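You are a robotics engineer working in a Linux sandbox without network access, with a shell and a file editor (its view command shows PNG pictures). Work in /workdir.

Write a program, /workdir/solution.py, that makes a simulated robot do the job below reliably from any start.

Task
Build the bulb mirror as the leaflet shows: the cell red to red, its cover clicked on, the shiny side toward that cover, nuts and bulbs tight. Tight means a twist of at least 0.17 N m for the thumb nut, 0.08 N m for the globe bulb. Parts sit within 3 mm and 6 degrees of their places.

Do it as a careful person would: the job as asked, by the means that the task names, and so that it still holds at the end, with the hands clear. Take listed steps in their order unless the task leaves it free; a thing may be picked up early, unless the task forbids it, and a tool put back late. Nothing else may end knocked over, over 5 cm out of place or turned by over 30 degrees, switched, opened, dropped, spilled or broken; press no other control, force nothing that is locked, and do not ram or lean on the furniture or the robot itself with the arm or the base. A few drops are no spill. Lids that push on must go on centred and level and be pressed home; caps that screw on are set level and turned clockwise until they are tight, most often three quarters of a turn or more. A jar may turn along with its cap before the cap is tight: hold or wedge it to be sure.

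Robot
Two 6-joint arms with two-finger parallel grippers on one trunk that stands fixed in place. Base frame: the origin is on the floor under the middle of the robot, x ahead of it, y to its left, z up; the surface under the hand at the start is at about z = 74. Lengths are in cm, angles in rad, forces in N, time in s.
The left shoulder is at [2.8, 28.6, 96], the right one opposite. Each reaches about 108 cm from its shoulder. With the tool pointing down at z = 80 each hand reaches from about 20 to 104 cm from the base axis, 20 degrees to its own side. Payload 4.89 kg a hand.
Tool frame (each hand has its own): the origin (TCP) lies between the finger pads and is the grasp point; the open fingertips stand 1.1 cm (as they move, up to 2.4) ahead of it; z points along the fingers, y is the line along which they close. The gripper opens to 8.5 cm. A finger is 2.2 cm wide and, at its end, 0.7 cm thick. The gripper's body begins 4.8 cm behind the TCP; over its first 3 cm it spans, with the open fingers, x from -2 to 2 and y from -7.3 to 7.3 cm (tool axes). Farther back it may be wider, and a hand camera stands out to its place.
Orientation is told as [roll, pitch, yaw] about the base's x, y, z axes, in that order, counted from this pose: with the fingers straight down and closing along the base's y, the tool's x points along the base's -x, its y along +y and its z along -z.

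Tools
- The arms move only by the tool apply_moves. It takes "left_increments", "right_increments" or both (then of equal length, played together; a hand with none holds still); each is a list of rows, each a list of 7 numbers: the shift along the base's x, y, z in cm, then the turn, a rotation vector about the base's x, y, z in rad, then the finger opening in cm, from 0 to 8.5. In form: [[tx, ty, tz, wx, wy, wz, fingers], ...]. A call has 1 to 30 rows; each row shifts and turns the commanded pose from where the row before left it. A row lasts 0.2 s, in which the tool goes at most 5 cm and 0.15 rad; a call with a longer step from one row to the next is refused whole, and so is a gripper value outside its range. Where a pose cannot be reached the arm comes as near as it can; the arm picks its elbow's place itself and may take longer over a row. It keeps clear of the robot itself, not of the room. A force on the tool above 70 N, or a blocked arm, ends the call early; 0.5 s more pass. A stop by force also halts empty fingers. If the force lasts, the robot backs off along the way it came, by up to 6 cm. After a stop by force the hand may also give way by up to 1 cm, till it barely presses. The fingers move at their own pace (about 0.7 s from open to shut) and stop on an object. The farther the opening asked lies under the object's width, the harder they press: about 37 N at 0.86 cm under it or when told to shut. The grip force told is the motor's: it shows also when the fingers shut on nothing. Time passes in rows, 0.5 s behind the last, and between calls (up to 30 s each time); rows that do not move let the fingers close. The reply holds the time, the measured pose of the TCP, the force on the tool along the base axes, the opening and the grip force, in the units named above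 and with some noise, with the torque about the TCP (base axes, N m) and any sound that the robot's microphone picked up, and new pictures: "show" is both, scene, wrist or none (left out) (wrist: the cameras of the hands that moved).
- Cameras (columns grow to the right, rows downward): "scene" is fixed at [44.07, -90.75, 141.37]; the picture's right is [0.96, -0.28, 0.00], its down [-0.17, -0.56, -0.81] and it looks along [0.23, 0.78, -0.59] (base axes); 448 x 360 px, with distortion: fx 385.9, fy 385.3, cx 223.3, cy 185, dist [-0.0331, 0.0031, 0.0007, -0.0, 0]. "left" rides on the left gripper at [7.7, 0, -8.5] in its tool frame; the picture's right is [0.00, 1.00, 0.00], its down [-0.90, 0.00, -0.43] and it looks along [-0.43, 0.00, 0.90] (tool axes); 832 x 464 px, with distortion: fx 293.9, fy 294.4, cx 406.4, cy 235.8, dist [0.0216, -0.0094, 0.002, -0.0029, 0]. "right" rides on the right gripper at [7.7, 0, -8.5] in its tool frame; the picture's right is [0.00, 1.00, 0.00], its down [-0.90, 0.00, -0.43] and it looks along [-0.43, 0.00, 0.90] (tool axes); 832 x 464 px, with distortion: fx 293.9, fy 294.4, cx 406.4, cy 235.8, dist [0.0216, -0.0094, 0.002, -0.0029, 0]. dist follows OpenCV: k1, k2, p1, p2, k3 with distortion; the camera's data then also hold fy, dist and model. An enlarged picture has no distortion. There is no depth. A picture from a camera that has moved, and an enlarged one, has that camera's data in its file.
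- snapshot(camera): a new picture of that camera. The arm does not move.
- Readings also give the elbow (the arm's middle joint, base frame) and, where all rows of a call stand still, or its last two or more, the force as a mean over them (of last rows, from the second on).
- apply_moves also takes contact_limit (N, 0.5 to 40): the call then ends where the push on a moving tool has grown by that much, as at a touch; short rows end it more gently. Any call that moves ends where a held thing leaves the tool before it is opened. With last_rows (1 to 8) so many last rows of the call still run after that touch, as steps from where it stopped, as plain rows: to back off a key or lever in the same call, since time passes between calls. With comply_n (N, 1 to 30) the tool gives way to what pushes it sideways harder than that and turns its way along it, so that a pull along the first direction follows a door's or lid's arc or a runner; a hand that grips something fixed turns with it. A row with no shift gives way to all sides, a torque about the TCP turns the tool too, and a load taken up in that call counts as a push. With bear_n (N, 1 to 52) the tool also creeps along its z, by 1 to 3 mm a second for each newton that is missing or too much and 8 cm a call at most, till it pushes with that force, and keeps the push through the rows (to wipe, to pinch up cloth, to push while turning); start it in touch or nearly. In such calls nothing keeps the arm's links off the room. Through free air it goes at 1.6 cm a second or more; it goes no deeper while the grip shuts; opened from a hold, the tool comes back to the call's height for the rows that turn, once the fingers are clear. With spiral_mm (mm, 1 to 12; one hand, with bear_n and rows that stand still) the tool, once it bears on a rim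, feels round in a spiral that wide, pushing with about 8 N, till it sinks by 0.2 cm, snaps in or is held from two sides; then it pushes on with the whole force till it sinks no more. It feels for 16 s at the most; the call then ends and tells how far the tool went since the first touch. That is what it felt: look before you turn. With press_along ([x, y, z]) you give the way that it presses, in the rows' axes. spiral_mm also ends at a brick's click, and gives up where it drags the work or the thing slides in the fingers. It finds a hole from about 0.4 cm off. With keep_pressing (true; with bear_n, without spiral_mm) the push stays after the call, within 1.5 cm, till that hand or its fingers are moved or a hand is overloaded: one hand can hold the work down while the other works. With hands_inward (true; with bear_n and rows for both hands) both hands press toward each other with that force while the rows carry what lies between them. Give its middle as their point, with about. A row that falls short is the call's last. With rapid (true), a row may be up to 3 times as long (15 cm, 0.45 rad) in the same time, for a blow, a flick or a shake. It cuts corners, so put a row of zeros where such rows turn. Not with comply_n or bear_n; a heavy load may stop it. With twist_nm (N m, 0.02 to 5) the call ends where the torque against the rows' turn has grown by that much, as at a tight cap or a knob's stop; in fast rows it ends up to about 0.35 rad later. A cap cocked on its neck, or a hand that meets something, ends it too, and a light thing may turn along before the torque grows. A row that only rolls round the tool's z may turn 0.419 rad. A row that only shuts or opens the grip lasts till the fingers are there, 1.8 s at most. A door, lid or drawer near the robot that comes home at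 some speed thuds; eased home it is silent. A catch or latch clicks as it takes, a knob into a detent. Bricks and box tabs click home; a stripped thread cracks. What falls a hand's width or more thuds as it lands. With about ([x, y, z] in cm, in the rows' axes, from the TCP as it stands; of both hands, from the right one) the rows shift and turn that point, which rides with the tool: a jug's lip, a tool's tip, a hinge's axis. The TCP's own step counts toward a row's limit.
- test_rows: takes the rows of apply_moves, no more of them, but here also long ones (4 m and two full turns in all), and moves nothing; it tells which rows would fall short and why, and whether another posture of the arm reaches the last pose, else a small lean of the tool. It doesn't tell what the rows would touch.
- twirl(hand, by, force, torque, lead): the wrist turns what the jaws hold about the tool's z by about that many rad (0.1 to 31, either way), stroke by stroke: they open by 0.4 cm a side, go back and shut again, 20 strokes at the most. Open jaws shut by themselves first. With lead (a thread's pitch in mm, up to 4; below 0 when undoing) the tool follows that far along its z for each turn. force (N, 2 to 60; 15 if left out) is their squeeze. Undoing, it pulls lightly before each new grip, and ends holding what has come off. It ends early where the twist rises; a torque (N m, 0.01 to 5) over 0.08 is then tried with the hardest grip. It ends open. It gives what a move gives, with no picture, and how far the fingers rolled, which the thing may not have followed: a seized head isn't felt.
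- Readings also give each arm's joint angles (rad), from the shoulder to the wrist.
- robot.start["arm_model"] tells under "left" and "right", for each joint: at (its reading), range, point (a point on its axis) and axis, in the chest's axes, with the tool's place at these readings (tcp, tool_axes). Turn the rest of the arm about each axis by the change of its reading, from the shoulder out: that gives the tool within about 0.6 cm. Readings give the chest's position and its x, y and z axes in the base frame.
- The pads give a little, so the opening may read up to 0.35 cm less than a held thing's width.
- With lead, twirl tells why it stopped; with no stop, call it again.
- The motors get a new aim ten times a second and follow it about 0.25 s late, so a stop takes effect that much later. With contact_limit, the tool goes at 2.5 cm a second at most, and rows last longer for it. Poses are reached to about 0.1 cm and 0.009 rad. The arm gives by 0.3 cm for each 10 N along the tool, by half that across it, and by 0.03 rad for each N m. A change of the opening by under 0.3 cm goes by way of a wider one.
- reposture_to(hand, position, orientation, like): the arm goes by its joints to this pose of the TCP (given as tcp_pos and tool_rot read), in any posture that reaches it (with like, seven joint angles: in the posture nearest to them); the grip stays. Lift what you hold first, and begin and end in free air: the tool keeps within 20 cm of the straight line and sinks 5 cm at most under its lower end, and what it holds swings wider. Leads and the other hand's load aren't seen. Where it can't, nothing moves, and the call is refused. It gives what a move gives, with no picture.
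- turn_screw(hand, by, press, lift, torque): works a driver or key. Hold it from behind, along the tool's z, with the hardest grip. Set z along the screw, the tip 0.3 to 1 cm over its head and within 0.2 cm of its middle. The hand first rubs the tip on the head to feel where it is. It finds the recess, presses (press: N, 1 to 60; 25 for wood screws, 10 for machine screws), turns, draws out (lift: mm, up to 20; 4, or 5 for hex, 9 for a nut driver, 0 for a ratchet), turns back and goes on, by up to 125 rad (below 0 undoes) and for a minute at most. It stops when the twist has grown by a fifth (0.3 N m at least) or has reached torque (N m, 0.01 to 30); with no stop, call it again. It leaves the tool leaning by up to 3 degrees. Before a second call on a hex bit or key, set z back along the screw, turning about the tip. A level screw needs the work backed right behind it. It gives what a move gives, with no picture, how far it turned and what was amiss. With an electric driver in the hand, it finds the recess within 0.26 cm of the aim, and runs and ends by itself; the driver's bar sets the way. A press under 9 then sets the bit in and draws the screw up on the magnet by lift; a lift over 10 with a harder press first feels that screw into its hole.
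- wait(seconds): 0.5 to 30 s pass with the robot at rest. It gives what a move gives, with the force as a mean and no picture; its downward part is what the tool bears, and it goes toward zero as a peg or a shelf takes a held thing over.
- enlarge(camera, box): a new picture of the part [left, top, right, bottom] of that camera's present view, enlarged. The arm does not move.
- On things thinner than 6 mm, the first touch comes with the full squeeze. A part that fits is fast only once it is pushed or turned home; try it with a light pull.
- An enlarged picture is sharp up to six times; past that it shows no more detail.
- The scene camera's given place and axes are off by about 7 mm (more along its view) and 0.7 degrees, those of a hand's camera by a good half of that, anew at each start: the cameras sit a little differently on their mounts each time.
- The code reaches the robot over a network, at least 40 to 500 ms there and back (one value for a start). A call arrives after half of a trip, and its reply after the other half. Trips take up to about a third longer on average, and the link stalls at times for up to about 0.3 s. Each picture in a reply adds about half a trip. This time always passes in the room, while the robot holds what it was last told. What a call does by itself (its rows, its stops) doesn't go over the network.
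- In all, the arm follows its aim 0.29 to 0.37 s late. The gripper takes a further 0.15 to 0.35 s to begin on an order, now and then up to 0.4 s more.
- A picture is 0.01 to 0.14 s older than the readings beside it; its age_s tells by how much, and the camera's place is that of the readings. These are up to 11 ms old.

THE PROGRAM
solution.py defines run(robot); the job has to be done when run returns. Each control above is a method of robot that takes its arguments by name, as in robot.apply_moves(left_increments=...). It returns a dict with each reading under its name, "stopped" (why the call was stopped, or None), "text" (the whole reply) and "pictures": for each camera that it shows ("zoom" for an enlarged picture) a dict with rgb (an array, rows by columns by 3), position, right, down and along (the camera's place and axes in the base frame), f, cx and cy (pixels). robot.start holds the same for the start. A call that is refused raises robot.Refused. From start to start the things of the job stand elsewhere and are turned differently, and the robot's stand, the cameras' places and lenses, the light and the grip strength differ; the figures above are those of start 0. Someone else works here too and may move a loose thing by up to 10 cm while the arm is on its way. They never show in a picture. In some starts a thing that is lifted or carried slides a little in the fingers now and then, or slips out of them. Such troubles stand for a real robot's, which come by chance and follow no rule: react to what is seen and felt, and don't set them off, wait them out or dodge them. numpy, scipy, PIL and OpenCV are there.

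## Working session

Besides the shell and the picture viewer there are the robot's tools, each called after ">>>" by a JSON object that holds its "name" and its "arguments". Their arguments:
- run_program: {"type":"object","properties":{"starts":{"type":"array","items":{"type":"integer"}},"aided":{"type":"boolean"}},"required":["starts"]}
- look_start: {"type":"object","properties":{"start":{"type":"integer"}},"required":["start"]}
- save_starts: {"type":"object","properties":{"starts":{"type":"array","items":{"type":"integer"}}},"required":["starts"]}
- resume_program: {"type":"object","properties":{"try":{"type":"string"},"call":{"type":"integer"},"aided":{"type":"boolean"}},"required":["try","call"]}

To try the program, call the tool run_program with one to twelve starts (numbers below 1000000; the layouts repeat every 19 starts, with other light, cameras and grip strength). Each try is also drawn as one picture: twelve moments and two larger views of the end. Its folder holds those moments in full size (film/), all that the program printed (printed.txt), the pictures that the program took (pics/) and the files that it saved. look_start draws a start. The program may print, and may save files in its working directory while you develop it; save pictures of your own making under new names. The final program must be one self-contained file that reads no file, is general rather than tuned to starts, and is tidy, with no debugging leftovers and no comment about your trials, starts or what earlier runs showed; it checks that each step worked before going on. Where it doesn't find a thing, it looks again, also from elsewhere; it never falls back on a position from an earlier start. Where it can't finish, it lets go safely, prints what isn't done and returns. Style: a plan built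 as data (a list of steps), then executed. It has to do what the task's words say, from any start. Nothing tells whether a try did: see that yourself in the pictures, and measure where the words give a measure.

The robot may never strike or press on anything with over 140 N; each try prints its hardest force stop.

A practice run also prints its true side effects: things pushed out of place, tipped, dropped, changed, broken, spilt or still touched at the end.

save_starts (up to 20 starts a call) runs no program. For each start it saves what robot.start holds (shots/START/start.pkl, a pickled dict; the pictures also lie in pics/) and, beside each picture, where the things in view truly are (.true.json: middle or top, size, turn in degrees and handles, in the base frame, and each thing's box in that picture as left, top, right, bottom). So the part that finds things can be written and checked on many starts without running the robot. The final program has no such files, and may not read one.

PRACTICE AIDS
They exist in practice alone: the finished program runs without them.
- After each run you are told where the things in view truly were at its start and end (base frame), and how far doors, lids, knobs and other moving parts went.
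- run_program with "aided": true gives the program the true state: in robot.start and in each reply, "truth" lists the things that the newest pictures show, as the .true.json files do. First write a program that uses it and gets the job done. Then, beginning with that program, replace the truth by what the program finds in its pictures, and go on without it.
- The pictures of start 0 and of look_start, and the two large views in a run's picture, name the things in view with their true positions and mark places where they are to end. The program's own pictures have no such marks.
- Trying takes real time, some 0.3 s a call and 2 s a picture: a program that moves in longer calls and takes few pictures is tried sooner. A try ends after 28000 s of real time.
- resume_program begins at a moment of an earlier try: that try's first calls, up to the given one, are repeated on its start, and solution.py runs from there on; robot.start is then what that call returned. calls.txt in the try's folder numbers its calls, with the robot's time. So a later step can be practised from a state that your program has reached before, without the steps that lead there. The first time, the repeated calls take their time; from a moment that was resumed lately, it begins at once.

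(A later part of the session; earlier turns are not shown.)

```bash
cd /workdir; cat src/f_arms.py src/g_planning.py
```

```text
# ---------------------------------------------------------------- the arms
ROLL_LIMIT = 2.88
LINK_RADII = np.array([9.0] * 4 + [6.0] * 9 + [6.3] * 4 + [4.5] * 2)
CAMERA = camera_model()


class Arm:
    """An arm's kinematics, for many poses at once. The last joint rolls the tool about its own axis."""

    def __init__(self, model, chest):
        self.moving = np.flatnonzero(np.any(model["axis"], 1))
        self.home, self.limits = (np.array(model[key])[self.moving] for key in ("at", "range"))
        self.points = carry(chest, np.array(model["point"])[self.moving])
        self.axes = unit(np.array(model["axis"])[self.moving]) @ chest[:3, :3].T
        self.tool = chest @ frame(model["tcp"], rot(rotvec(np.array(model["tool_axes"]).T)))
        self.clockwise = np.sign(self.axes[5] @ self.tool[:3, 2])

    def chain(self, joints):
        """The joints' points and axes, and the tool's pose."""
        link, points, axes = frame(np.zeros((len(joints), 3))), [], []
        for point, axis, angle in zip(self.points, self.axes, (joints - self.home).T):
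            points.append(carry(link, point))
            axes.append(link[:, :3, :3] @ axis)
            turn = rot(angle[:, None] * axis)
            link = link @ frame(point - turn @ point, turn)
        return np.stack(points, 1), np.stack(axes, 1), link @ self.tool

    def solve(self, poses):
        """Joint angles for tool poses, and which poses are comfortably within reach."""
        joints = np.tile(self.home, (len(poses), 1))
        for _ in range(24):
            points, axes, tool = self.chain(joints)
            ahead, axes = tool[:, None, :3, 2], axes[:, :5]
            miss = np.hstack([poses[:, :3, 3] - tool[:, :3, 3], 25 * np.cross(tool[:, :3, 2], poses[:, :3, 2])])
            if norm(miss).max() < 1e-3:
                break
            slopes = np.concatenate([np.cross(axes, tool[:, None, :3, 3] - points[:, :5]),
                                     25 * (axes - ahead * (axes * ahead).sum(2, keepdims=True))], 2)
            step = np.linalg.solve(slopes @ slopes.swapaxes(1, 2) + 2 * np.eye(5), slopes @ miss[..., None])[..., 0]
            joints[:, :5] += step * np.minimum(1, 0.3 / (np.abs(step).max(1, keepdims=True) + 1e-12))
        roll = np.arctan2((poses[:, :3, 0] * tool[:, :3, 1]).sum(1), (poses[:, :3, 0] * tool[:, :3, 0]).sum(1))
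        joints[:, 5] = wrap(joints[:, 5] + self.clockwise * roll)
        within = ((joints > self.limits[:, 0] + 0.05) & (joints < self.limits[:, 1] - 0.05)).all(1)
        easy = (joints[:, 2] > 0.3) & (np.abs(np.sin(joints[:, 4])) > 0.35)
        return joints, (norm(miss) < 0.05) & within & easy

    def roll(self, poses):
        """How far the wrist is rolled clockwise at these poses."""
        return self.clockwise * self.solve(poses)[0][:, 5]

    def rolled(self, poses, rolls):
        """The same poses with the wrist rolled to given angles."""
        return poses @ frame(axes=rot((rolls - self.roll(poses))[:, None] * EZ))

    def links(self, joints):
        """Middles of the balls (LINK_RADII) that enclose the arm."""
        points, _, tool = self.chain(joints)
        top, flange = carry(tool, [0, 0, -24]), carry(tool, [0, 0, -15])
        limbs = ((points[:, 1], points[:, 2], 4), (points[:, 2], points[:, 3], 9), (points[:, 3], points[:, 4], 2),
                 (points[:, 4], top, 2), (top, flange, 2))
        return np.stack([start + (end - start) * (k + 1) / count for start, end, count in limbs for k in range(count)], 1)


@lru_cache(maxsize=None)
def hand_skin(opening):
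    """Points all over a hand, and the margin that each needs: the fingers may come closer to things than the rest."""
    model = Model()
    model.solids = gripper_model(opening).solids[[0, 1, 3, 4]]
    fingers, body = model.skin(0.6), np.vstack([gripper_model(opening).skin(1.3), CAMERA.skin(1.3)])
    points = np.vstack([fingers, body[body[:, 2] < tip_reach(opening) - 4.2]])
    return points, np.where(np.arange(len(points)) < len(fingers), 0, 0.45)


def hand_room(obstacles, poses, opening):
    """How much room a hand has at each pose, up to 2.5 cm."""
    points, margins = hand_skin(round(opening, 1))
    chunks = np.array_split(poses.reshape(-1, 4, 4), poses.size // 1600 + 1)
    room = np.concatenate([(obstacles.distance(carry(chunk, points)) - margins).min(1) for chunk in chunks])
    return room.reshape(poses.shape[:-2])


def backed_off(poses, distances):
    """Each pose drawn back along its tool's axis by each distance."""
    return poses[..., None, :, :] @ frame(-np.array(distances, float)[:, None] * EZ)


class Hand:
    """One arm with its gripper and camera: its readings, its plain moves and its pictures."""

    def __init__(self, link, side):
        self.link, self.side, self.camera = link, side, Camera()
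        start = link.reading
        self.arm = Arm(start["arm_model"][side], frame(start["chest position"], np.array(start["chest axes"]).T))
        self.aim, self.opening = self.pose, min(8.5, self.width)
        self.lens = start["pictures"][side]
        self.mount = inverse(self.pose) @ View(self.lens, self.camera, None).told
        self.load, self.hold, self.held = None, None, None  # the part in the fingers, its Hold, its pose in the tool's frame

    def read(self, name):
        return np.array(self.link.reading[f"{self.side}_{name}"], float)

    @property
    def pose(self):
        return frame(self.read("tcp_pos"), Rotation.from_euler("xyz", self.read("tool_rot")).as_matrix() @ DOWN)

    @property
    def width(self):
        return float(self.read("grip_width"))

    @property
    def other(self):
        return next(hand for hand in self.link.hands if hand is not self)

    def pinches(self, width):
        return self.read("finger_force") > 2 and max(0.3 * width, width - 0.55) < self.width < width + 0.45

    def bulk(self, pose=None, camera=True):
        """The arm and hand as placed models, now or at another pose."""
        pose, links = self.pose if pose is None else pose, Model()
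        for middle, radius in zip(self.arm.links(self.arm.solve(pose[None])[0])[0], LINK_RADII):
            links.solid(middle - radius, middle + radius, BALL)
        return [(gripper_model(round(self.width, 1)), pose)] + [(CAMERA, pose), (links, UPRIGHT)] * camera

    def arm_room(self, obstacles, poses):
        """How much room the arm has at each pose; less than none where it is out of reach."""
        joints, reached = self.arm.solve(poses)
        room = (obstacles.distance(self.arm.links(joints), 12) - LINK_RADII)[:, 4:].min(1)
        return np.where(reached & (np.abs(joints[:, 5]) < ROLL_LIMIT + 0.1), room, -9)

    def play(self, poses, **options):
        """Runs through the poses, one to a row. Tells whether the move was stopped."""
        for first in range(0, len(poses), 30):
            rows = []
            for pose in poses[first:first + 30]:
                rows.append([*map(float, pose[:3, 3] - self.aim[:3, 3]), *map(float, rotvec(pose @ inverse(self.aim))), self.opening])
                self.aim = pose
            stopped = self.link.call("apply_moves", **{f"{self.side}_increments": rows}, **options)["stopped"]
            if stopped:
                self.aim = self.pose
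            if self.load:
                self.load.pose = self.pose @ self.held
            if stopped:
                return True
        return False

    def way_to(self, goal, step):
        distance, angle = gap(self.aim, goal)
        return between(self.aim, goal, int(max(distance / step, angle / 0.14)) + 1)

    def slide(self, goal, step=2.0, **options):
        """Goes straight to a pose. Tells whether the move was stopped."""
        return self.play([*self.way_to(goal, step), goal], **options)

    def rest(self, rows=2):
        self.play([self.aim] * rows)

    def settle(self, goal):
        """Makes sure that the hand has come to the goal."""
        for _ in range(3):
            distance, angle = gap(self.pose, goal)
            if distance < 0.25 and angle < 0.02:
                return
            self.rest(3)
            if gap(self.pose, goal)[0] > 5:
                break
            self.aim = self.pose
            self.slide(goal, 1.0)
        self.aim = self.pose
        raise Trouble(f"the {self.side} arm did not reach its goal")

    def grip(self, opening):
        """Moves the fingers and waits till they are there, or press on something."""
        closing, self.opening = opening < self.width, float(np.clip(opening, 0, 8.5))
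        for _ in range(4):
            self.rest(3)
            if abs(self.width - self.opening) < 0.12 or (closing and self.read("finger_force") > 2):
                return

    def let_go(self, opening):
        self.load = None
        self.grip(opening)

    def view_from(self, pose, picture=None, robot=None):
        """A picture as a view; without one, the view that the camera would have from a pose."""
        view = View(picture or self.lens, self.camera, Solids(self.bulk(pose, False) + (robot or self.other.bulk())))
        if picture is None:
            view.told = pose @ self.mount
        return view

    def glance(self):
        return self.view_from(self.pose, self.link.call("snapshot", camera=self.side)["pictures"][self.side])

    def look(self, points):
        """An enlarged picture of the region around some points."""
        whole = self.view_from(self.pose)
        pixels = np.clip(whole.project(points), 0, whole.size)
        half = np.minimum(np.maximum(np.ptp(pixels, axis=0) / 2 + 18, whole.size / 12), whole.size / 2 - 1)
        middle = np.clip((pixels.min(0) + pixels.max(0)) / 2, half, whole.size - 1 - half)
        box = [int(edge) for edge in (*(middle - half), *(middle + half))]
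        return self.view_from(self.pose, self.link.call("enlarge", camera=self.side, box=box)["pictures"]["zoom"])


class Link:
    """The line to the robot, and its latest readings."""

    def __init__(self, robot):
        self.robot, self.reading = robot, dict(robot.start)
        self.hands = [Hand(self, side) for side in ("left", "right")]

    def call(self, control, **arguments):
        try:
            reply = getattr(self.robot, control)(**arguments)
        except self.robot.Refused as refusal:
            for hand in self.hands:
                hand.aim = hand.pose
            raise Trouble(f"the robot refused a call: {refusal}") from refusal
        self.reading.update(reply)
        return reply


# ---------------------------------------------------------------- planning
def route(hand, goal, obstacles, lowest=0.0):
    """Poses, one to a row, that take a hand and its load to a goal clear of the obstacles; None if there are none.

    It tries the straight way, then ways up, over and down at growing heights. The wrist rolls within its range."""
    start, arm = hand.aim, hand.arm
    load = carry(hand.held, hand.load.kind.model.skin(1.0)) if hand.load else None

    def room(poses):
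        least = np.minimum(hand_room(obstacles, poses, hand.width), hand.arm_room(obstacles, poses))
        return least if load is None else np.minimum(least, obstacles.distance(carry(poses, load)).min(1))

    def leg(a, b, step):
        rolls = arm.roll(np.stack([a, b]))
        swing = np.cross(a[:3, 2], b[:3, 2])
        end = frame(b[:3, 3], rot(unit(swing) * angle_between(a[:3, 2], b[:3, 2])) @ a[:3, :3])
        distance, angle = gap(a, end)
        count = int(max(distance / step, (angle + abs(rolls[1] - rolls[0])) / 0.13)) + 1
        while True:
            poses = arm.rolled(between(a, end, count), np.linspace(*rolls, count + 1)[1:])
            if norm(rotvec(poses @ inverse(np.vstack([a[None], poses[:-1]])))).max() < 0.145 or count > 120:
                return poses
            count += 1 + count // 8

    ends = room(np.stack([start, goal]))
    if ends[1] < 0:
        return None
    for height in [None, *np.arange(max(start[2, 3], goal[2, 3], lowest), 128, 4)][bool(lowest):]:
        corners = [start, goal] if height is None else [
            start, shifted(start, (height - start[2, 3]) * EZ), shifted(goal, (height - goal[2, 3]) * EZ), goal]
        legs = [(a, b) for a, b in zip(corners, corners[1:]) if sum(gap(a, b)) > 0.01]
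        poses = np.vstack([leg(a, b, 1.5) for a, b in legs] + [goal[None]])
        needed = np.minimum.reduce([np.full(len(poses), 2.2)] + [
            least - 0.15 + 0.3 * norm((poses[:, :2, 3] - end[:2, 3])) for least, end in zip(ends, (start, goal))])
        if (room(poses) > needed).all():
            return np.vstack([np.vstack([leg(a, b, 3.0 if hand.load else 4.5), b[None]]) for a, b in legs] + [goal[None]])
    return None


def viewpoints(points, elevations):
    """Tool poses from which a hand's camera has the points in the upper middle of its picture."""
    middle = (points.min(0) + points.max(0)) / 2
    distance, poses = np.clip(2.2 * norm(points - middle).max(), 24, 42), []
    for elevation, heading in product(elevations, range(0, 360, 20)):
        sight = (turned(EZ, heading) @ turned(EY, -elevation))[:3, :3] @ -EZ
        axes = (turned(EZ, heading) @ turned(EY, 19 - elevation))[:3, :3] @ DOWN
        poses.append(frame(middle - distance * sight - axes @ (7.7, 0, -8.5), axes))
    return np.array(poses)


def knowledge(view, things, others, spread):
    """How much a view would tell about the things' pose, as an information matrix in units of its spread."""
    points, _, out, outer = visible_edges(view, things, others)
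    edges = Edges(points, out, outer, np.zeros(len(points)), outer, 0.04)
    slopes = edges.slopes(frame(things[0].middle)) * spread
    return edges.weight * slopes.T @ slopes


@lru_cache(maxsize=None)
def pinches(kind, hold):
    """The tool's poses on a part, in the part's frame, that keep the open hand clear of it; and what each costs."""
    poses, costs = [], []
    for (rank, depth), flip, angle in product(enumerate(hold.depths), (1,) if kind.alike is ANY_SPIN else (1, -1), range(0, 360, 10)):
        across = flip * np.eye(3)[hold.across]
        ahead = turned(across, angle)[:3, :3] @ -EZ
        poses.append(frame(hold.point + (depth - tip_reach(hold.width)) * ahead, np.c_[np.cross(across, ahead), across, ahead]))
        costs.append(hold.cost + 0.25 * rank)
    poses = np.array(poses)
    clear = hand_room(Solids([(kind.model, UPRIGHT)]), backed_off(poses, (0, 2, 4)), min(8.5, hold.width + 0.7)).min(1) > 0.1
    return poses[clear], np.array(costs)[clear]


@dataclass
class Grasp:
    cost: float
    hand: Hand
    hold: Hold
    opening: float
    tool: np.ndarray  # in the part's frame, as the part lies
    target: np.ndarray  # the part's pose at which it is let go


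def plan_grasp(scene, hands, part, targets, rise):
    """The best way to pick a part up so that it can be lowered, from rise cm above, to one of the target poses."""
    kind, obstacles, plans = part.kind, scene.obstacles([part]), []
    for hold in kind.holds:
        if plans and min(plan.cost for plan in plans) < hold.cost + 0.2:
            break
        tools, costs = pinches(kind, hold)
        tools, costs = (np.array(kind.alike)[:, None] @ tools).reshape(-1, 4, 4), np.tile(costs, len(kind.alike))
        steep = lean(part.pose @ tools) < 1.0
        tools, costs = tools[steep], (costs + lean(part.pose @ tools))[steep]
        if not len(tools):
            continue
        picks = part.pose @ tools
        openings, least = np.zeros(len(tools)), hand_room(obstacles, picks, hold.width)
        for extra, penalty in ((1.5, 0), (0.7, 0.3)):
            untried, opening = np.flatnonzero((openings == 0) & (least > 0.1)), min(8.5, hold.width + extra)
            if len(untried):
                room = hand_room(obstacles, backed_off(picks[untried], (0, 0.9, 2.5, 4.5, 7)), opening)
                openings[untried] = opening * (room.min(1) > 0.12)
                costs[untried] += (penalty + 0.6 * np.maximum(0, 1 - room[:, 1:].min(1))) * (room.min(1) > 0.12)
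        tools, costs, openings = tools[openings > 0], costs[openings > 0], openings[openings > 0]
        for hand in hands if len(tools) else ():
            picks = part.pose @ tools
            reachable = np.minimum(hand.arm_room(obstacles, picks), hand.arm_room(obstacles, shifted(picks, 12 * EZ))) > 0.5
            side = 0.012 * abs(part.pose[1, 3] - hand.arm.points[0, 1])
            places = np.array(targets)[:, None] @ tools
            total = costs + side + 0.03 * np.abs(hand.arm.roll(picks)) + 1.5 * lean(places)
            total[(lean(places) > 0.9) | ~reachable] = np.inf
            order = np.argsort(total, axis=None)[:min(720, np.isfinite(total).sum())]
            for first in range(0, len(order), 60):
                target, tool = np.unravel_index(order[first:first + 60], total.shape)
                ends = places[target, tool]
                room = np.minimum.reduce([
                    hand_room(obstacles, shifted(ends[:, None], np.linspace(0, rise, 6)[:, None] ** 2 / rise * EZ), hold.width).min(1),
                    hand_room(obstacles, backed_off(ends, (0, 1.5, 3.5, 6)), min(8.5, hold.width + 0.8)).min(1),
                    hand.arm_room(obstacles, ends), hand.arm_room(obstacles, shifted(ends, (rise + 2) * EZ))])
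                cost = total[target, tool] + 0.5 * np.maximum(0, 1 - room) + 0.03 * np.abs(hand.arm.roll(ends))
                plans += [Grasp(cost[k], hand, hold, openings[tool[k]], tools[tool[k]], targets[target[k]])
                          for k in np.flatnonzero(room > 0.1)]
                if (room > 0.1).any():
                    break
    return min(plans, key=lambda plan: plan.cost, default=None)
```

```bash
cd /workdir; cat src/h_builder.py
```

```text
# ---------------------------------------------------------------- the work
HOVER = 16.4 + 0.8  # height over the foot's base at which a part's underside clears the rods and sockets
SURVEY_HEIGHT = 112.0
FOOT_SLID = np.array([0.3, 0.3, 0.02, 0.001, 0.001, 0.03])
IN_FINGERS = np.array([0.3, 0.04, 0.3, 0.02, 0.1, 0.02])
GLOBE_IN_FINGERS = np.array([0.3, 0.04, 0.3, 0.1, 0.1, 0.1])
SEATED = np.array([0.15, 0.15, 0.3, 0.04, 0.04, 0.05])


class Builder:
    def __init__(self, robot):
        self.link, self.scene = Link(robot), Scene()
        self.hands = self.link.hands
        self.missing = {}  # how many parts of each kind are still to go in
        self.surveys = 0

    # ------------------------------------------------------------ getting about
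    def obstacles(self, hand, with_other=True):
        solids = self.scene.obstacles([hand.load])
        return solids + Solids(hand.other.bulk(), margin=1.5) if with_other else solids

    def travel(self, hand, goal, lowest=0.0, may_ask=True):
        """Takes a hand to a pose through free air. The other hand makes way if it must."""
        poses = route(hand, goal, self.obstacles(hand), lowest)
        if poses is None and may_ask and not hand.other.load:
            self.park(hand.other)
            poses = route(hand, goal, self.obstacles(hand), lowest)
        if poses is None:
            raise Trouble(f"there is no free way for the {hand.side} hand")
        stopped = hand.play(poses)
        self.check_load(hand)
        if stopped:
            raise Trouble(f"the {hand.side} arm was stopped on its way")
        hand.settle(goal)

    def park(self, hand):
        goal = frame((48, np.sign(hand.arm.points[0, 1]) * 42, SURVEY_HEIGHT - 4), DOWN)
        roll = np.clip(hand.arm.roll(hand.aim[None]), -2.5, 2.5)
        self.travel(hand, hand.arm.rolled(goal[None], roll)[0], may_ask=False)

    def make_way(self, hand, poses):
        """Sends the other hand off if it is near any of these poses of a hand."""
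        other = Solids(hand.other.bulk())
        if min(hand_room(other, poses, 8.5).min(), hand.arm_room(other, poses).min()) < 2.4:
            self.park(hand.other)

    def check_load(self, hand):
        if hand.load and not hand.pinches(hand.hold.width):
            part, hand.load = hand.load, None
            self.scene.loose.remove(part)
            raise Trouble(f"the {part.kind.name} is not in the fingers any more")

    # ------------------------------------------------------------ looking
    def vantage(self, hand, subjects, known=(), elevations=(20, 38, 55), sweep=()):
        """Takes a hand to where its camera adds most to the known views of the subjects: (things, spread) pairs.

        It keeps clear of the other hand at the poses of its sweep; with none, that hand can be sent off."""
        poses = viewpoints(np.vstack([thing.skin() for things, _ in subjects for thing in things]), elevations)
        poses = np.vstack([poses, hand.aim[None]])
        obstacles = self.scene.obstacles()
        for pose in sweep:
            obstacles += Solids(hand.other.bulk(pose), margin=2.0)
        poses = poses[np.minimum(hand_room(obstacles, poses, 8.5), hand.arm_room(obstacles, poses)) > 2.0]
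        if not len(poses):
            raise Trouble(f"the {hand.side} camera has no place to look from")
        if hand.width < 6:
            hand.grip(8.5)
        robot, rolls = hand.other.bulk(), hand.arm.roll(np.vstack([poses, hand.aim[None]]))
        merit = -0.02 * norm(poses[:, :3, 3] - hand.aim[:3, 3]) - 0.3 * np.abs(rolls[:-1] - rolls[-1])
        views = [hand.view_from(pose, robot=robot) for pose in poses]
        for things, spread in subjects:
            others = self.scene.solids(things)
            before = np.eye(6) + sum(knowledge(view, things, others, spread) for view in known)
            merit += [np.linalg.slogdet(before + knowledge(view, things, others, spread))[1] for view in views]
        for pose in poses[np.argsort(-merit)[:6]]:
            if not len(sweep) or route(hand, pose, self.obstacles(hand)) is not None:
                return self.travel(hand, pose) if sum(gap(pose, hand.aim)) > 0.01 else None
        raise Trouble(f"the {hand.side} camera has no way to a good view")

    def nearest_hand(self, thing):
        return min(self.hands, key=lambda hand: abs(thing.pose[1, 3] - hand.arm.points[0, 1]))

    def overview(self):
        """Pictures of the whole table from above, from other places each time."""
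        left, right = self.hands
        shift, heading = ((0, 0), (5, 35), (-5, -35), (9, 70), (0, -70))[self.surveys % 5]
        self.surveys += 1
        views = []
        for hand, x, y in ((left, 46, 44), (right, 46, -10), (left, 72, 44), (right, 72, -10),
                           (right, 72, -44), (left, 72, 10), (right, 46, -44), (left, 46, 10)):
            if hand.load:
                continue
            if hand.width < 8:
                hand.grip(8.5)
            axes = (turned(EZ, heading * np.sign(y)) @ turned(EY, 5))[:3, :3] @ DOWN
            try:
                self.travel(hand, frame((x + shift, y, SURVEY_HEIGHT), axes), 0 if self.scene.furniture else SURVEY_HEIGHT)
                views.append(hand.glance())
            except Trouble as trouble:
                print(f"One view is left out: {trouble}.")
        return views

    def first_look(self):
        """Finds the table, the furniture and the foot, calibrates both cameras on the foot, and finds the parts."""
        scene, views = self.scene, self.overview()
        for hand in self.hands:
            own = [view for view in views if view.camera is hand.camera]
            if not own:
                raise Trouble(f"there is no picture from the {hand.side} camera")
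            hand.camera.balance(own)
        scene.find_table(views)
        atlas = scene.chart(views)
        scene.find_furniture(atlas)
        if not scene.find_foot(atlas):
            raise Trouble("the foot is not to be seen")
        others = scene.solids(scene.built)
        calibrate(scene.foot, views, others, (1, 0.7, 0.5, 0.3, 0.2))
        self.find_parts(scene.chart(views))
        close = [view for hand in self.hands for view in self.views_around_foot(hand)]
        others = scene.solids(scene.built)
        calibrate(scene.foot, close, others, (0.7, 0.5, 0.3, 0.2, 0.12, 0.08, 0.08))
        for view in close:
            matched, shown = edge_tally([scene.foot], [view], others)
            if matched < 0.55 * shown:
                raise Trouble("the pictures of the foot do not agree with each other")

    def views_around_foot(self, hand):
        """Close pictures of the foot, with the wrist rolled and leaning in ways that show how the camera sits."""
        points, views = self.scene.foot.skin(), []
        wanted = [(20, -2.3), (48, -1.0), (20, 0.0), (48, 1.0), (20, 2.3)]
        for elevation, roll in wanted[::1 if hand.arm.roll(hand.aim[None])[0] < 0 else -1]:
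            poses, obstacles = viewpoints(points, [elevation, 0.75 * elevation]), self.scene.obstacles()
            free = np.minimum(hand_room(obstacles, poses, 8.5), hand.arm_room(obstacles, poses)) > 2.3
            misfit = np.abs(hand.arm.roll(poses) - roll) + 0.5 * (np.arange(len(poses)) >= len(poses) / 2) + 99 * ~free
            self.travel(hand, poses[misfit.argmin()])
            views.append(hand.look(points))
        return views

    def find_parts(self, atlas):
        """Finds anew all the parts that are neither built in nor in a hand."""
        scene = self.scene
        scene.loose = [hand.load for hand in self.hands if hand.load]
        for anyhow, kind in product((False, True), (COVER, PANEL, POST, BAR, CELL, BULB, NUT)):
            count = self.missing.get(kind, 0) - sum(part.kind is kind for part in scene.loose)
            if count > 0:
                scene.find_parts(kind, atlas, count, anyhow)
        for view in atlas.views:
            view.forget()

    def survey(self):
        atlas = self.scene.chart(self.overview())
        self.scene.find_furniture(atlas)
        if not self.scene.find_foot(atlas):
            raise Trouble("the foot is not to be seen")
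        self.find_parts(atlas)

    def follow_foot(self, views):
        """Measures the foot anew, as it slides easily. Tells whether it is still about where it was."""
        scene = self.scene
        result = fit([scene.foot], views, scene.solids([scene.foot]), scene.foot.pose, FOOT_SLID, 0.3, 4)
        if result.edges < 0.6:
            return False
        level = result.change @ scene.foot.pose
        level = frame((*level[:2, 3], TABLE), rot(np.arctan2(level[1, 0], level[0, 0]) * EZ))
        change = level @ inverse(scene.foot.pose)
        for thing in scene.built:
            thing.pose = change @ thing.pose
        return True

    def find_foot_again(self, views):
        """Follows the foot; if it has been moved, looks for it with the free hands."""
        if self.follow_foot(views):
            return
        print("The foot is not where it was.")
        hand = next(hand for hand in self.hands if not hand.load)
        views = [hand.glance()]
        for _ in range(2):
            self.vantage(hand, [([self.scene.foot], FOOT_SLID)], views, (20, 38), [hand.other.aim])
            views.append(hand.glance())
        if not self.scene.find_foot(self.scene.chart(views)):
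            self.scene.find_foot(self.scene.chart(self.overview()))
        raise Trouble("the foot had moved")

    def inspect(self, part):
        """Takes a close look at a loose part. Tells whether it is still there."""
        hand = self.nearest_hand(part)
        self.vantage(hand, [([part], LOOSE)], part.views[-1:], (38, 55))
        view, others = hand.look(part.skin()), self.scene.solids([part])
        result, pose = best_reading(part.kind, part.pose, [view], others, LOOSE * 0.5, 0.4, max(1, 4 // len(part.kind.mistakable)))
        if not result.good:
            return False
        stayed = norm(Thing(part.kind, pose).middle - part.middle) < 0.5
        part.pose, part.views = pose, part.views * stayed + [view]
        self.refine(part, part.views)
        return True

    def refine(self, part, views, spread=LOOSE * 0.5):
        result = fit([part], views, self.scene.solids([part]), frame(part.middle), spread, 0.25, 2)
        if result.good:
            part.pose = result.change @ part.pose
        return result.good

    def choose_part(self, kind):
        """A loose part of a kind, closely seen where it lies now."""
        for _ in range(5):
            parts = [part for part in self.scene.loose if part.kind is kind]
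            if parts:
                part = min(parts, key=lambda part: norm(part.middle - self.scene.foot.middle))
                if self.inspect(part):
                    return part
                print(f"The {kind.name} is not where it was.")
            self.survey()
        raise Trouble(f"no loose {kind.name} is to be seen")

    # ------------------------------------------------------------ picking
    def take_hold(self, part, grasp):
        """Closes a hand on a part, after a last look at it from just above."""
        hand, above = grasp.hand, backed_off(grasp.tool, [6.0])[0]
        self.make_way(hand, part.pose @ np.stack([above, grasp.tool]))
        hand.opening = grasp.opening
        self.travel(hand, part.pose @ above)
        view, before = hand.look(part.skin()), part.pose
        matched, shown = edge_tally([part], [view], self.scene.solids([part]))
        if not self.refine(part, part.views[-1:] + [view]) or offset(part.kind, part.pose, before)[0] > 0.5 or matched < 0.25 * shown:
            part.views = []
            raise Trouble(f"the {part.kind.name} has moved")
        tool = part.pose @ grasp.tool
        hand.slide(backed_off(tool, [4.5])[0])
        if hand.slide(tool, 0.5, contact_limit=6) and gap(hand.pose, tool)[0] > 0.25:
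            hand.slide(backed_off(hand.aim, [5.0])[0])
            part.views = []
            raise Trouble(f"the fingers met something on the way to the {part.kind.name}")
        hand.grip(max(0, grasp.hold.width - part.kind.squeeze))
        part.views = []
        if not hand.pinches(grasp.hold.width):
            hand.grip(grasp.opening)
            hand.slide(backed_off(hand.aim, [6.0])[0])
            raise Trouble(f"the fingers did not close on the {part.kind.name} as they should")
        hand.load, hand.hold, hand.held = part, grasp.hold, inverse(grasp.tool)

    def lift(self, hand):
        """Lifts a part straight up, out of what it lies in or sits on."""
        part = hand.load
        others, skin = self.scene.solids([part]), part.skin()
        rise = next((rise for rise in np.arange(3, 18, 1.5) if others.distance(skin + rise * EZ).min() > 1.0), 18)
        stuck = hand.slide(shifted(hand.aim, 1.5 * EZ), 0.4, contact_limit=15)
        self.check_load(hand)
        if stuck:
            self.release(hand)
            raise Trouble(f"the {part.kind.name} is stuck")
        hand.slide(shifted(hand.aim, (rise - 1.5) * EZ), 1.5)
        self.check_load(hand)

    def release(self, hand):
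        hand.let_go(hand.hold.width + 0.8)
        hand.slide(backed_off(hand.aim, [1.5])[0], 0.5)
        hand.slide(backed_off(hand.aim, [4.5])[0])

    def seat_poses(self, step):
        """Where a part may be let go: in its seat, or at the start of its thread."""
        pose = shifted(self.scene.foot.pose @ step.seat, step.kind.thread.start * EZ if step.kind.thread else 0)
        return [pose @ turn for turn in step.kind.alike]

    def rise_over(self, kind, pose):
        return TABLE + HOVER - Thing(kind, pose).skin()[:, 2].min()

    def fetch(self, step):
        """Picks a part up in a way that suits its seat, if need be after setting it down in a better place."""
        for _ in range(4):
            part, targets = self.choose_part(step.kind), self.seat_poses(step)
            grasp = plan_grasp(self.scene, self.hands, part, targets, self.rise_over(step.kind, targets[0]))
            if grasp:
                self.take_hold(part, grasp)
                self.lift(grasp.hand)
                return grasp.hand
            print(f"The {step.kind.name} cannot go in as it lies; it is set down elsewhere first.")
            self.shift_part(part)
        raise Trouble(f"the {step.kind.name} could not be brought into a handy position")

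    def table_poses(self, part, rest):
        spot = self.scene.free_spot(part)
        spins = part.kind.alike if abs(rest[2, 2]) < 0.99 or part.kind.alike is not ANY_SPIN else [UPRIGHT]
        return [frame(spot) @ turn @ lying(part.kind, rest, TABLE) @ spin for turn in ANY_SPIN for spin in spins]

    def shift_part(self, part):
        for rest in part.kind.rests:
            targets = self.table_poses(part, rest)
            grasp = plan_grasp(self.scene, self.hands, part, targets, 3.0)
            if grasp:
                self.take_hold(part, grasp)
                self.lift(grasp.hand)
                return self.set_down(grasp.hand, [target for target in targets if gap(target, grasp.target)[1] < 0.01])
        raise Trouble(f"the fingers cannot get at the {part.kind.name}")

    # ------------------------------------------------------------ putting
    def best_target(self, hand, targets, rise):
        """Which of the targets suits the way in which the hand holds its part."""
        tools, obstacles = np.array(targets) @ inverse(hand.held), self.obstacles(hand, False)
        room = np.minimum.reduce([
            hand_room(obstacles, shifted(tools[:, None], np.linspace(0, rise, 6)[:, None] ** 2 / rise * EZ), hand.hold.width).min(1),
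            hand_room(obstacles, backed_off(tools, (0, 1.5, 3.5, 6)), min(8.5, hand.hold.width + 0.8)).min(1),
            hand.arm_room(obstacles, tools), hand.arm_room(obstacles, shifted(tools, (rise + 1) * EZ))])
        turn = np.abs(hand.arm.roll(tools) - hand.arm.roll(hand.aim[None]))
        cost = np.where((room > -0.1) & (lean(tools) < 1.05), lean(tools) + 0.1 * turn + np.maximum(0, 1.5 - room), np.inf)
        return int(cost.argmin()) if np.isfinite(cost).any() else None

    def measure_load(self, hand, with_foot):
        """Measures with both cameras how a part sits in the fingers, and where the foot stands."""
        part, watcher, scene = hand.load, hand.other, self.scene
        spread = GLOBE_IN_FINGERS if part.kind is BULB else IN_FINGERS
        views = [hand.look(part.skin())]
        for attempt in range(3):
            subjects = [([part], LOOSE)] + [([scene.foot], FOOT_SLID)] * with_foot
            self.vantage(watcher, subjects, views, sweep=[hand.aim, shifted(hand.aim, -8 * EZ)])
            views.append(watcher.look(np.vstack([things[0].skin() for things, _ in subjects])))
            self.check_load(hand)
            pivot = frame(carry(part.pose, hand.hold.point), hand.pose[:3, :3])
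            result = fit([part], views, scene.solids([part]), pivot, spread * (1 + attempt), 0.4, 6)
            if result.good:
                part.pose = result.change @ part.pose
                hand.held = inverse(hand.pose) @ part.pose
                if with_foot:
                    self.find_foot_again(views[1:])
                return
        raise Trouble(f"it is not clear how the {part.kind.name} sits in the fingers")

    def align(self, hand, target):
        """Brings a held part as exactly to a pose as the arm allows."""
        for _ in range(4):
            distance, angle = gap(hand.load.pose, target)
            if distance < 0.055 and angle < 0.007:
                return
            change = target @ inverse(hand.load.pose)
            hand.slide(change @ hand.aim, 1.0)
            self.check_load(hand)

    def lower(self, hand, depth, force, step=0.2):
        """Lowers a hand till it is stopped, by depth cm at most. Tells how far the part went."""
        before = hand.pose[2, 3]
        hand.slide(shifted(hand.aim, -depth * EZ), step, contact_limit=force)
        self.check_load(hand)
        return before - hand.pose[2, 3]

    def set_down(self, hand, targets):
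        choice = self.best_target(hand, targets, 3.0)
        if choice is None:
            raise Trouble(f"the {hand.load.kind.name} cannot be set down as it is held")
        hover = shifted(targets[choice], 3.0 * EZ)
        self.travel(hand, hover @ inverse(hand.held))
        self.measure_load(hand, False)
        self.align(hand, hover)
        self.lower(hand, 2.3, 4, 0.5)
        self.lower(hand, 1.3, 2.5, 0.1)
        self.release(hand)

    def insert(self, hand, step):
        """Carries a part over its seat, measures it there, and lowers it in by feel."""
        part, kind = hand.load, step.kind
        rise = self.rise_over(kind, self.seat_poses(step)[0])
        choice = self.best_target(hand, self.seat_poses(step), rise)
        if choice is None:
            self.set_down(hand, self.table_poses(part, kind.rests[0]))
            raise Trouble(f"the {kind.name} could not go in as it was held")

        def above(height):
            return shifted(self.seat_poses(step)[choice], height * EZ)

        def left():
            return part.pose[2, 3] - above(0)[2, 3]

        self.make_way(hand, np.stack([above(0), above(rise)]) @ inverse(hand.held))
        self.travel(hand, above(rise + 0.8) @ inverse(hand.held))
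        for nudge in [NONE, NONE, *(0.1 * circle(4)), *(0.2 * circle(6))]:
            for _ in range(3):
                self.measure_load(hand, True)
                distance, angle = gap(part.pose, above(rise + 0.8))
                if distance < 1.5 and angle < 0.1:
                    break
                self.travel(hand, above(rise + 0.8) @ inverse(hand.held))
            self.align(hand, shifted(above(rise - 0.3), nudge))
            if self.slide_in(hand, kind, left):
                return self.release(hand)
            print(f"The {kind.name} stopped {left():.1f} cm short of its seat.")
            hand.slide(shifted(hand.aim, (rise + 0.8 - left()) * EZ), 1.0)
        raise Trouble(f"the {kind.name} does not go in")

    def slide_in(self, hand, kind, left):
        """Lowers a part along its way, slowly where it meets its mate and near its seat. Tells whether it got there."""
        for force in (3, 5, 8):
            while left() > 0.12 + kind.click:
                entry = min((left() - level for level in kind.entries if left() > level - 0.5), default=np.inf)
                depth, step = (entry + 0.6, 0.15) if entry < 0.9 else (min(entry - 0.6, left() - 0.7), 0.5)
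                if depth < 0.3 or left() - depth < 0.5:
                    depth, step = left() + 0.3, 0.15
                if self.lower(hand, depth, force, step) < depth - 0.15:
                    break
            if left() < 0.25 + kind.click:
                if kind.click:
                    self.lower(hand, left() + 0.6, 14, 0.1)
                return True
            if any(abs(left() - level) < 0.3 for level in kind.entries):
                return False
            sideways = hand.read("force") * [1, 1, 0]
            hand.slide(shifted(hand.aim, 0.2 * EZ + 0.1 * unit(sideways) * (norm(sideways) > 1.5)), 0.2)
        return False

    def seen_in_place(self, hand, part, place):
        """Looks whether a part is at its place, and notes where it is. Tells how far off that is, or None."""
        views = []
        for watcher in (hand.other, hand, hand.other):
            if views:
                self.vantage(watcher, [([part], SEATED), ([self.scene.foot], FOOT_SLID)], views, sweep=[watcher.other.aim])
            views.append(watcher.look(np.vstack([part.skin(), self.scene.foot.skin()])))
            seat = inverse(self.scene.foot.pose) @ place
            if len(views) > 1 and self.follow_foot(views):
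                place = self.scene.foot.pose @ seat
                result = fit([part], views, self.scene.solids([part]), frame(part.middle), SEATED, 0.3, 5)
                if result.good:
                    part.pose, part.views = result.change @ part.pose, views
                    return offset(part.kind, part.pose, place)
        return None

    def put_in(self, step):
        hand = next((hand for hand in self.hands if hand.load), None) or self.fetch(step)
        part = hand.load
        self.insert(hand, step)
        found = self.seen_in_place(hand, part, self.seat_poses(step)[0])
        if found is None or found[0] > 0.25 or found[1] > 0.08:
            raise Trouble(f"the {step.kind.name} is not in its seat: {found}")
        self.scene.loose.remove(part)
        self.scene.built.append(part)
        self.missing[step.kind] -= 1
        return hand, part

    # ------------------------------------------------------------ screwing
    def screw_pose(self, hand, step, height, roll):
        hold = step.kind.holds[0]
        point = carry(self.scene.foot.pose @ step.seat, hold.point) + (height + tip_reach(hold.width) - hold.depths[0]) * EZ
        return hand.arm.rolled(frame(point, DOWN)[None], np.array([roll]))[0]

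    def roll(self, hand, angle, rate, pitch=0.0, **options):
        """Rolls the wrist clockwise, following a thread. Tells how far it got and whether it was stopped."""
        before, count = hand.arm.roll(hand.pose[None])[0], int(abs(angle) / rate) + 1
        angles = np.r_[np.arange(1, count + 1) / count, 1][:, None] * angle * EZ
        stopped = hand.play(hand.aim @ frame(angles * pitch / (2 * np.pi), rot(angles)), **options)
        return hand.arm.roll(hand.pose[None])[0] - before, stopped

    def regrip(self, hand, step, height, opening, roll=-ROLL_LIMIT):
        """Opens the fingers, rolls back, and closes them on the part again."""
        hand.grip(step.kind.holds[0].width + 0.8)
        self.roll(hand, roll - hand.arm.roll(hand.aim[None])[0], 0.41)
        hand.slide(self.screw_pose(hand, step, height, roll), 0.5)
        hand.grip(opening)

    def screw(self, hand, step, part):
        thread, width = step.kind.thread, step.kind.holds[0].width
        height = part.pose[2, 3] - TABLE - step.seat[2, 3]
        start = self.screw_pose(hand, step, height, -ROLL_LIMIT)
        self.make_way(hand, hand.arm.rolled(np.stack([start] * 8), np.linspace(-2.7, 2.7, 8)))
        hand.opening = width + 0.8
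        self.travel(hand, backed_off(start, [5.0])[0])
        if hand.slide(start, 0.5, contact_limit=5) and gap(hand.pose, start)[0] > 0.25:
            raise Trouble(f"the fingers met something beside the {step.kind.name}")
        for _ in range(int(thread.start / thread.pitch) + 5):
            self.regrip(hand, step, height, width - 0.35)
            angle, stopped = self.roll(hand, 2 * ROLL_LIMIT, 0.41 if height > 1.5 * thread.pitch else 0.2, thread.pitch, twist_nm=0.06)
            height = max(0, height - angle * thread.pitch / (2 * np.pi))
            if stopped and height < 2 * thread.pitch:
                break
        self.tighten(hand, step, height)
        hand.grip(width + 0.8)
        hand.slide(backed_off(hand.aim, [5.0])[0], 1.0)
        part.pose = self.scene.foot.pose @ step.seat
        print(self.seen_in_place(hand, part, part.pose))

    def tighten(self, hand, step, height):
        self.regrip(hand, step, height, step.kind.holds[0].width - step.kind.squeeze, -1.5)
        self.roll(hand, 3.0, 0.05, twist_nm=step.kind.thread.torque)

    # ------------------------------------------------------------ the whole job
    def persist(self, name, action, tries=5):
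        for _ in range(tries):
            try:
                return action()
            except Trouble as trouble:
                print(f"At {name}: {trouble}.")
        raise Trouble(f"{name} did not succeed")

    def build(self, plan):
        for step in plan:
            self.missing[step.kind] = self.missing.get(step.kind, 0) + 1
        self.persist("the first look", self.first_look)
        for step in plan:
            hand, part = self.persist(step.name, lambda: self.put_in(step))
            if step.kind.thread:
                self.persist(step.name, lambda: self.screw(hand, step, part))
            print(f"Done: {step.name}.")


def run(robot):
    builder = Builder(robot)
    try:
        builder.build(PLAN)
    except Trouble as trouble:
        print(f"Not finished: {trouble}.")
    for hand in builder.hands:
        builder.park(hand)
```

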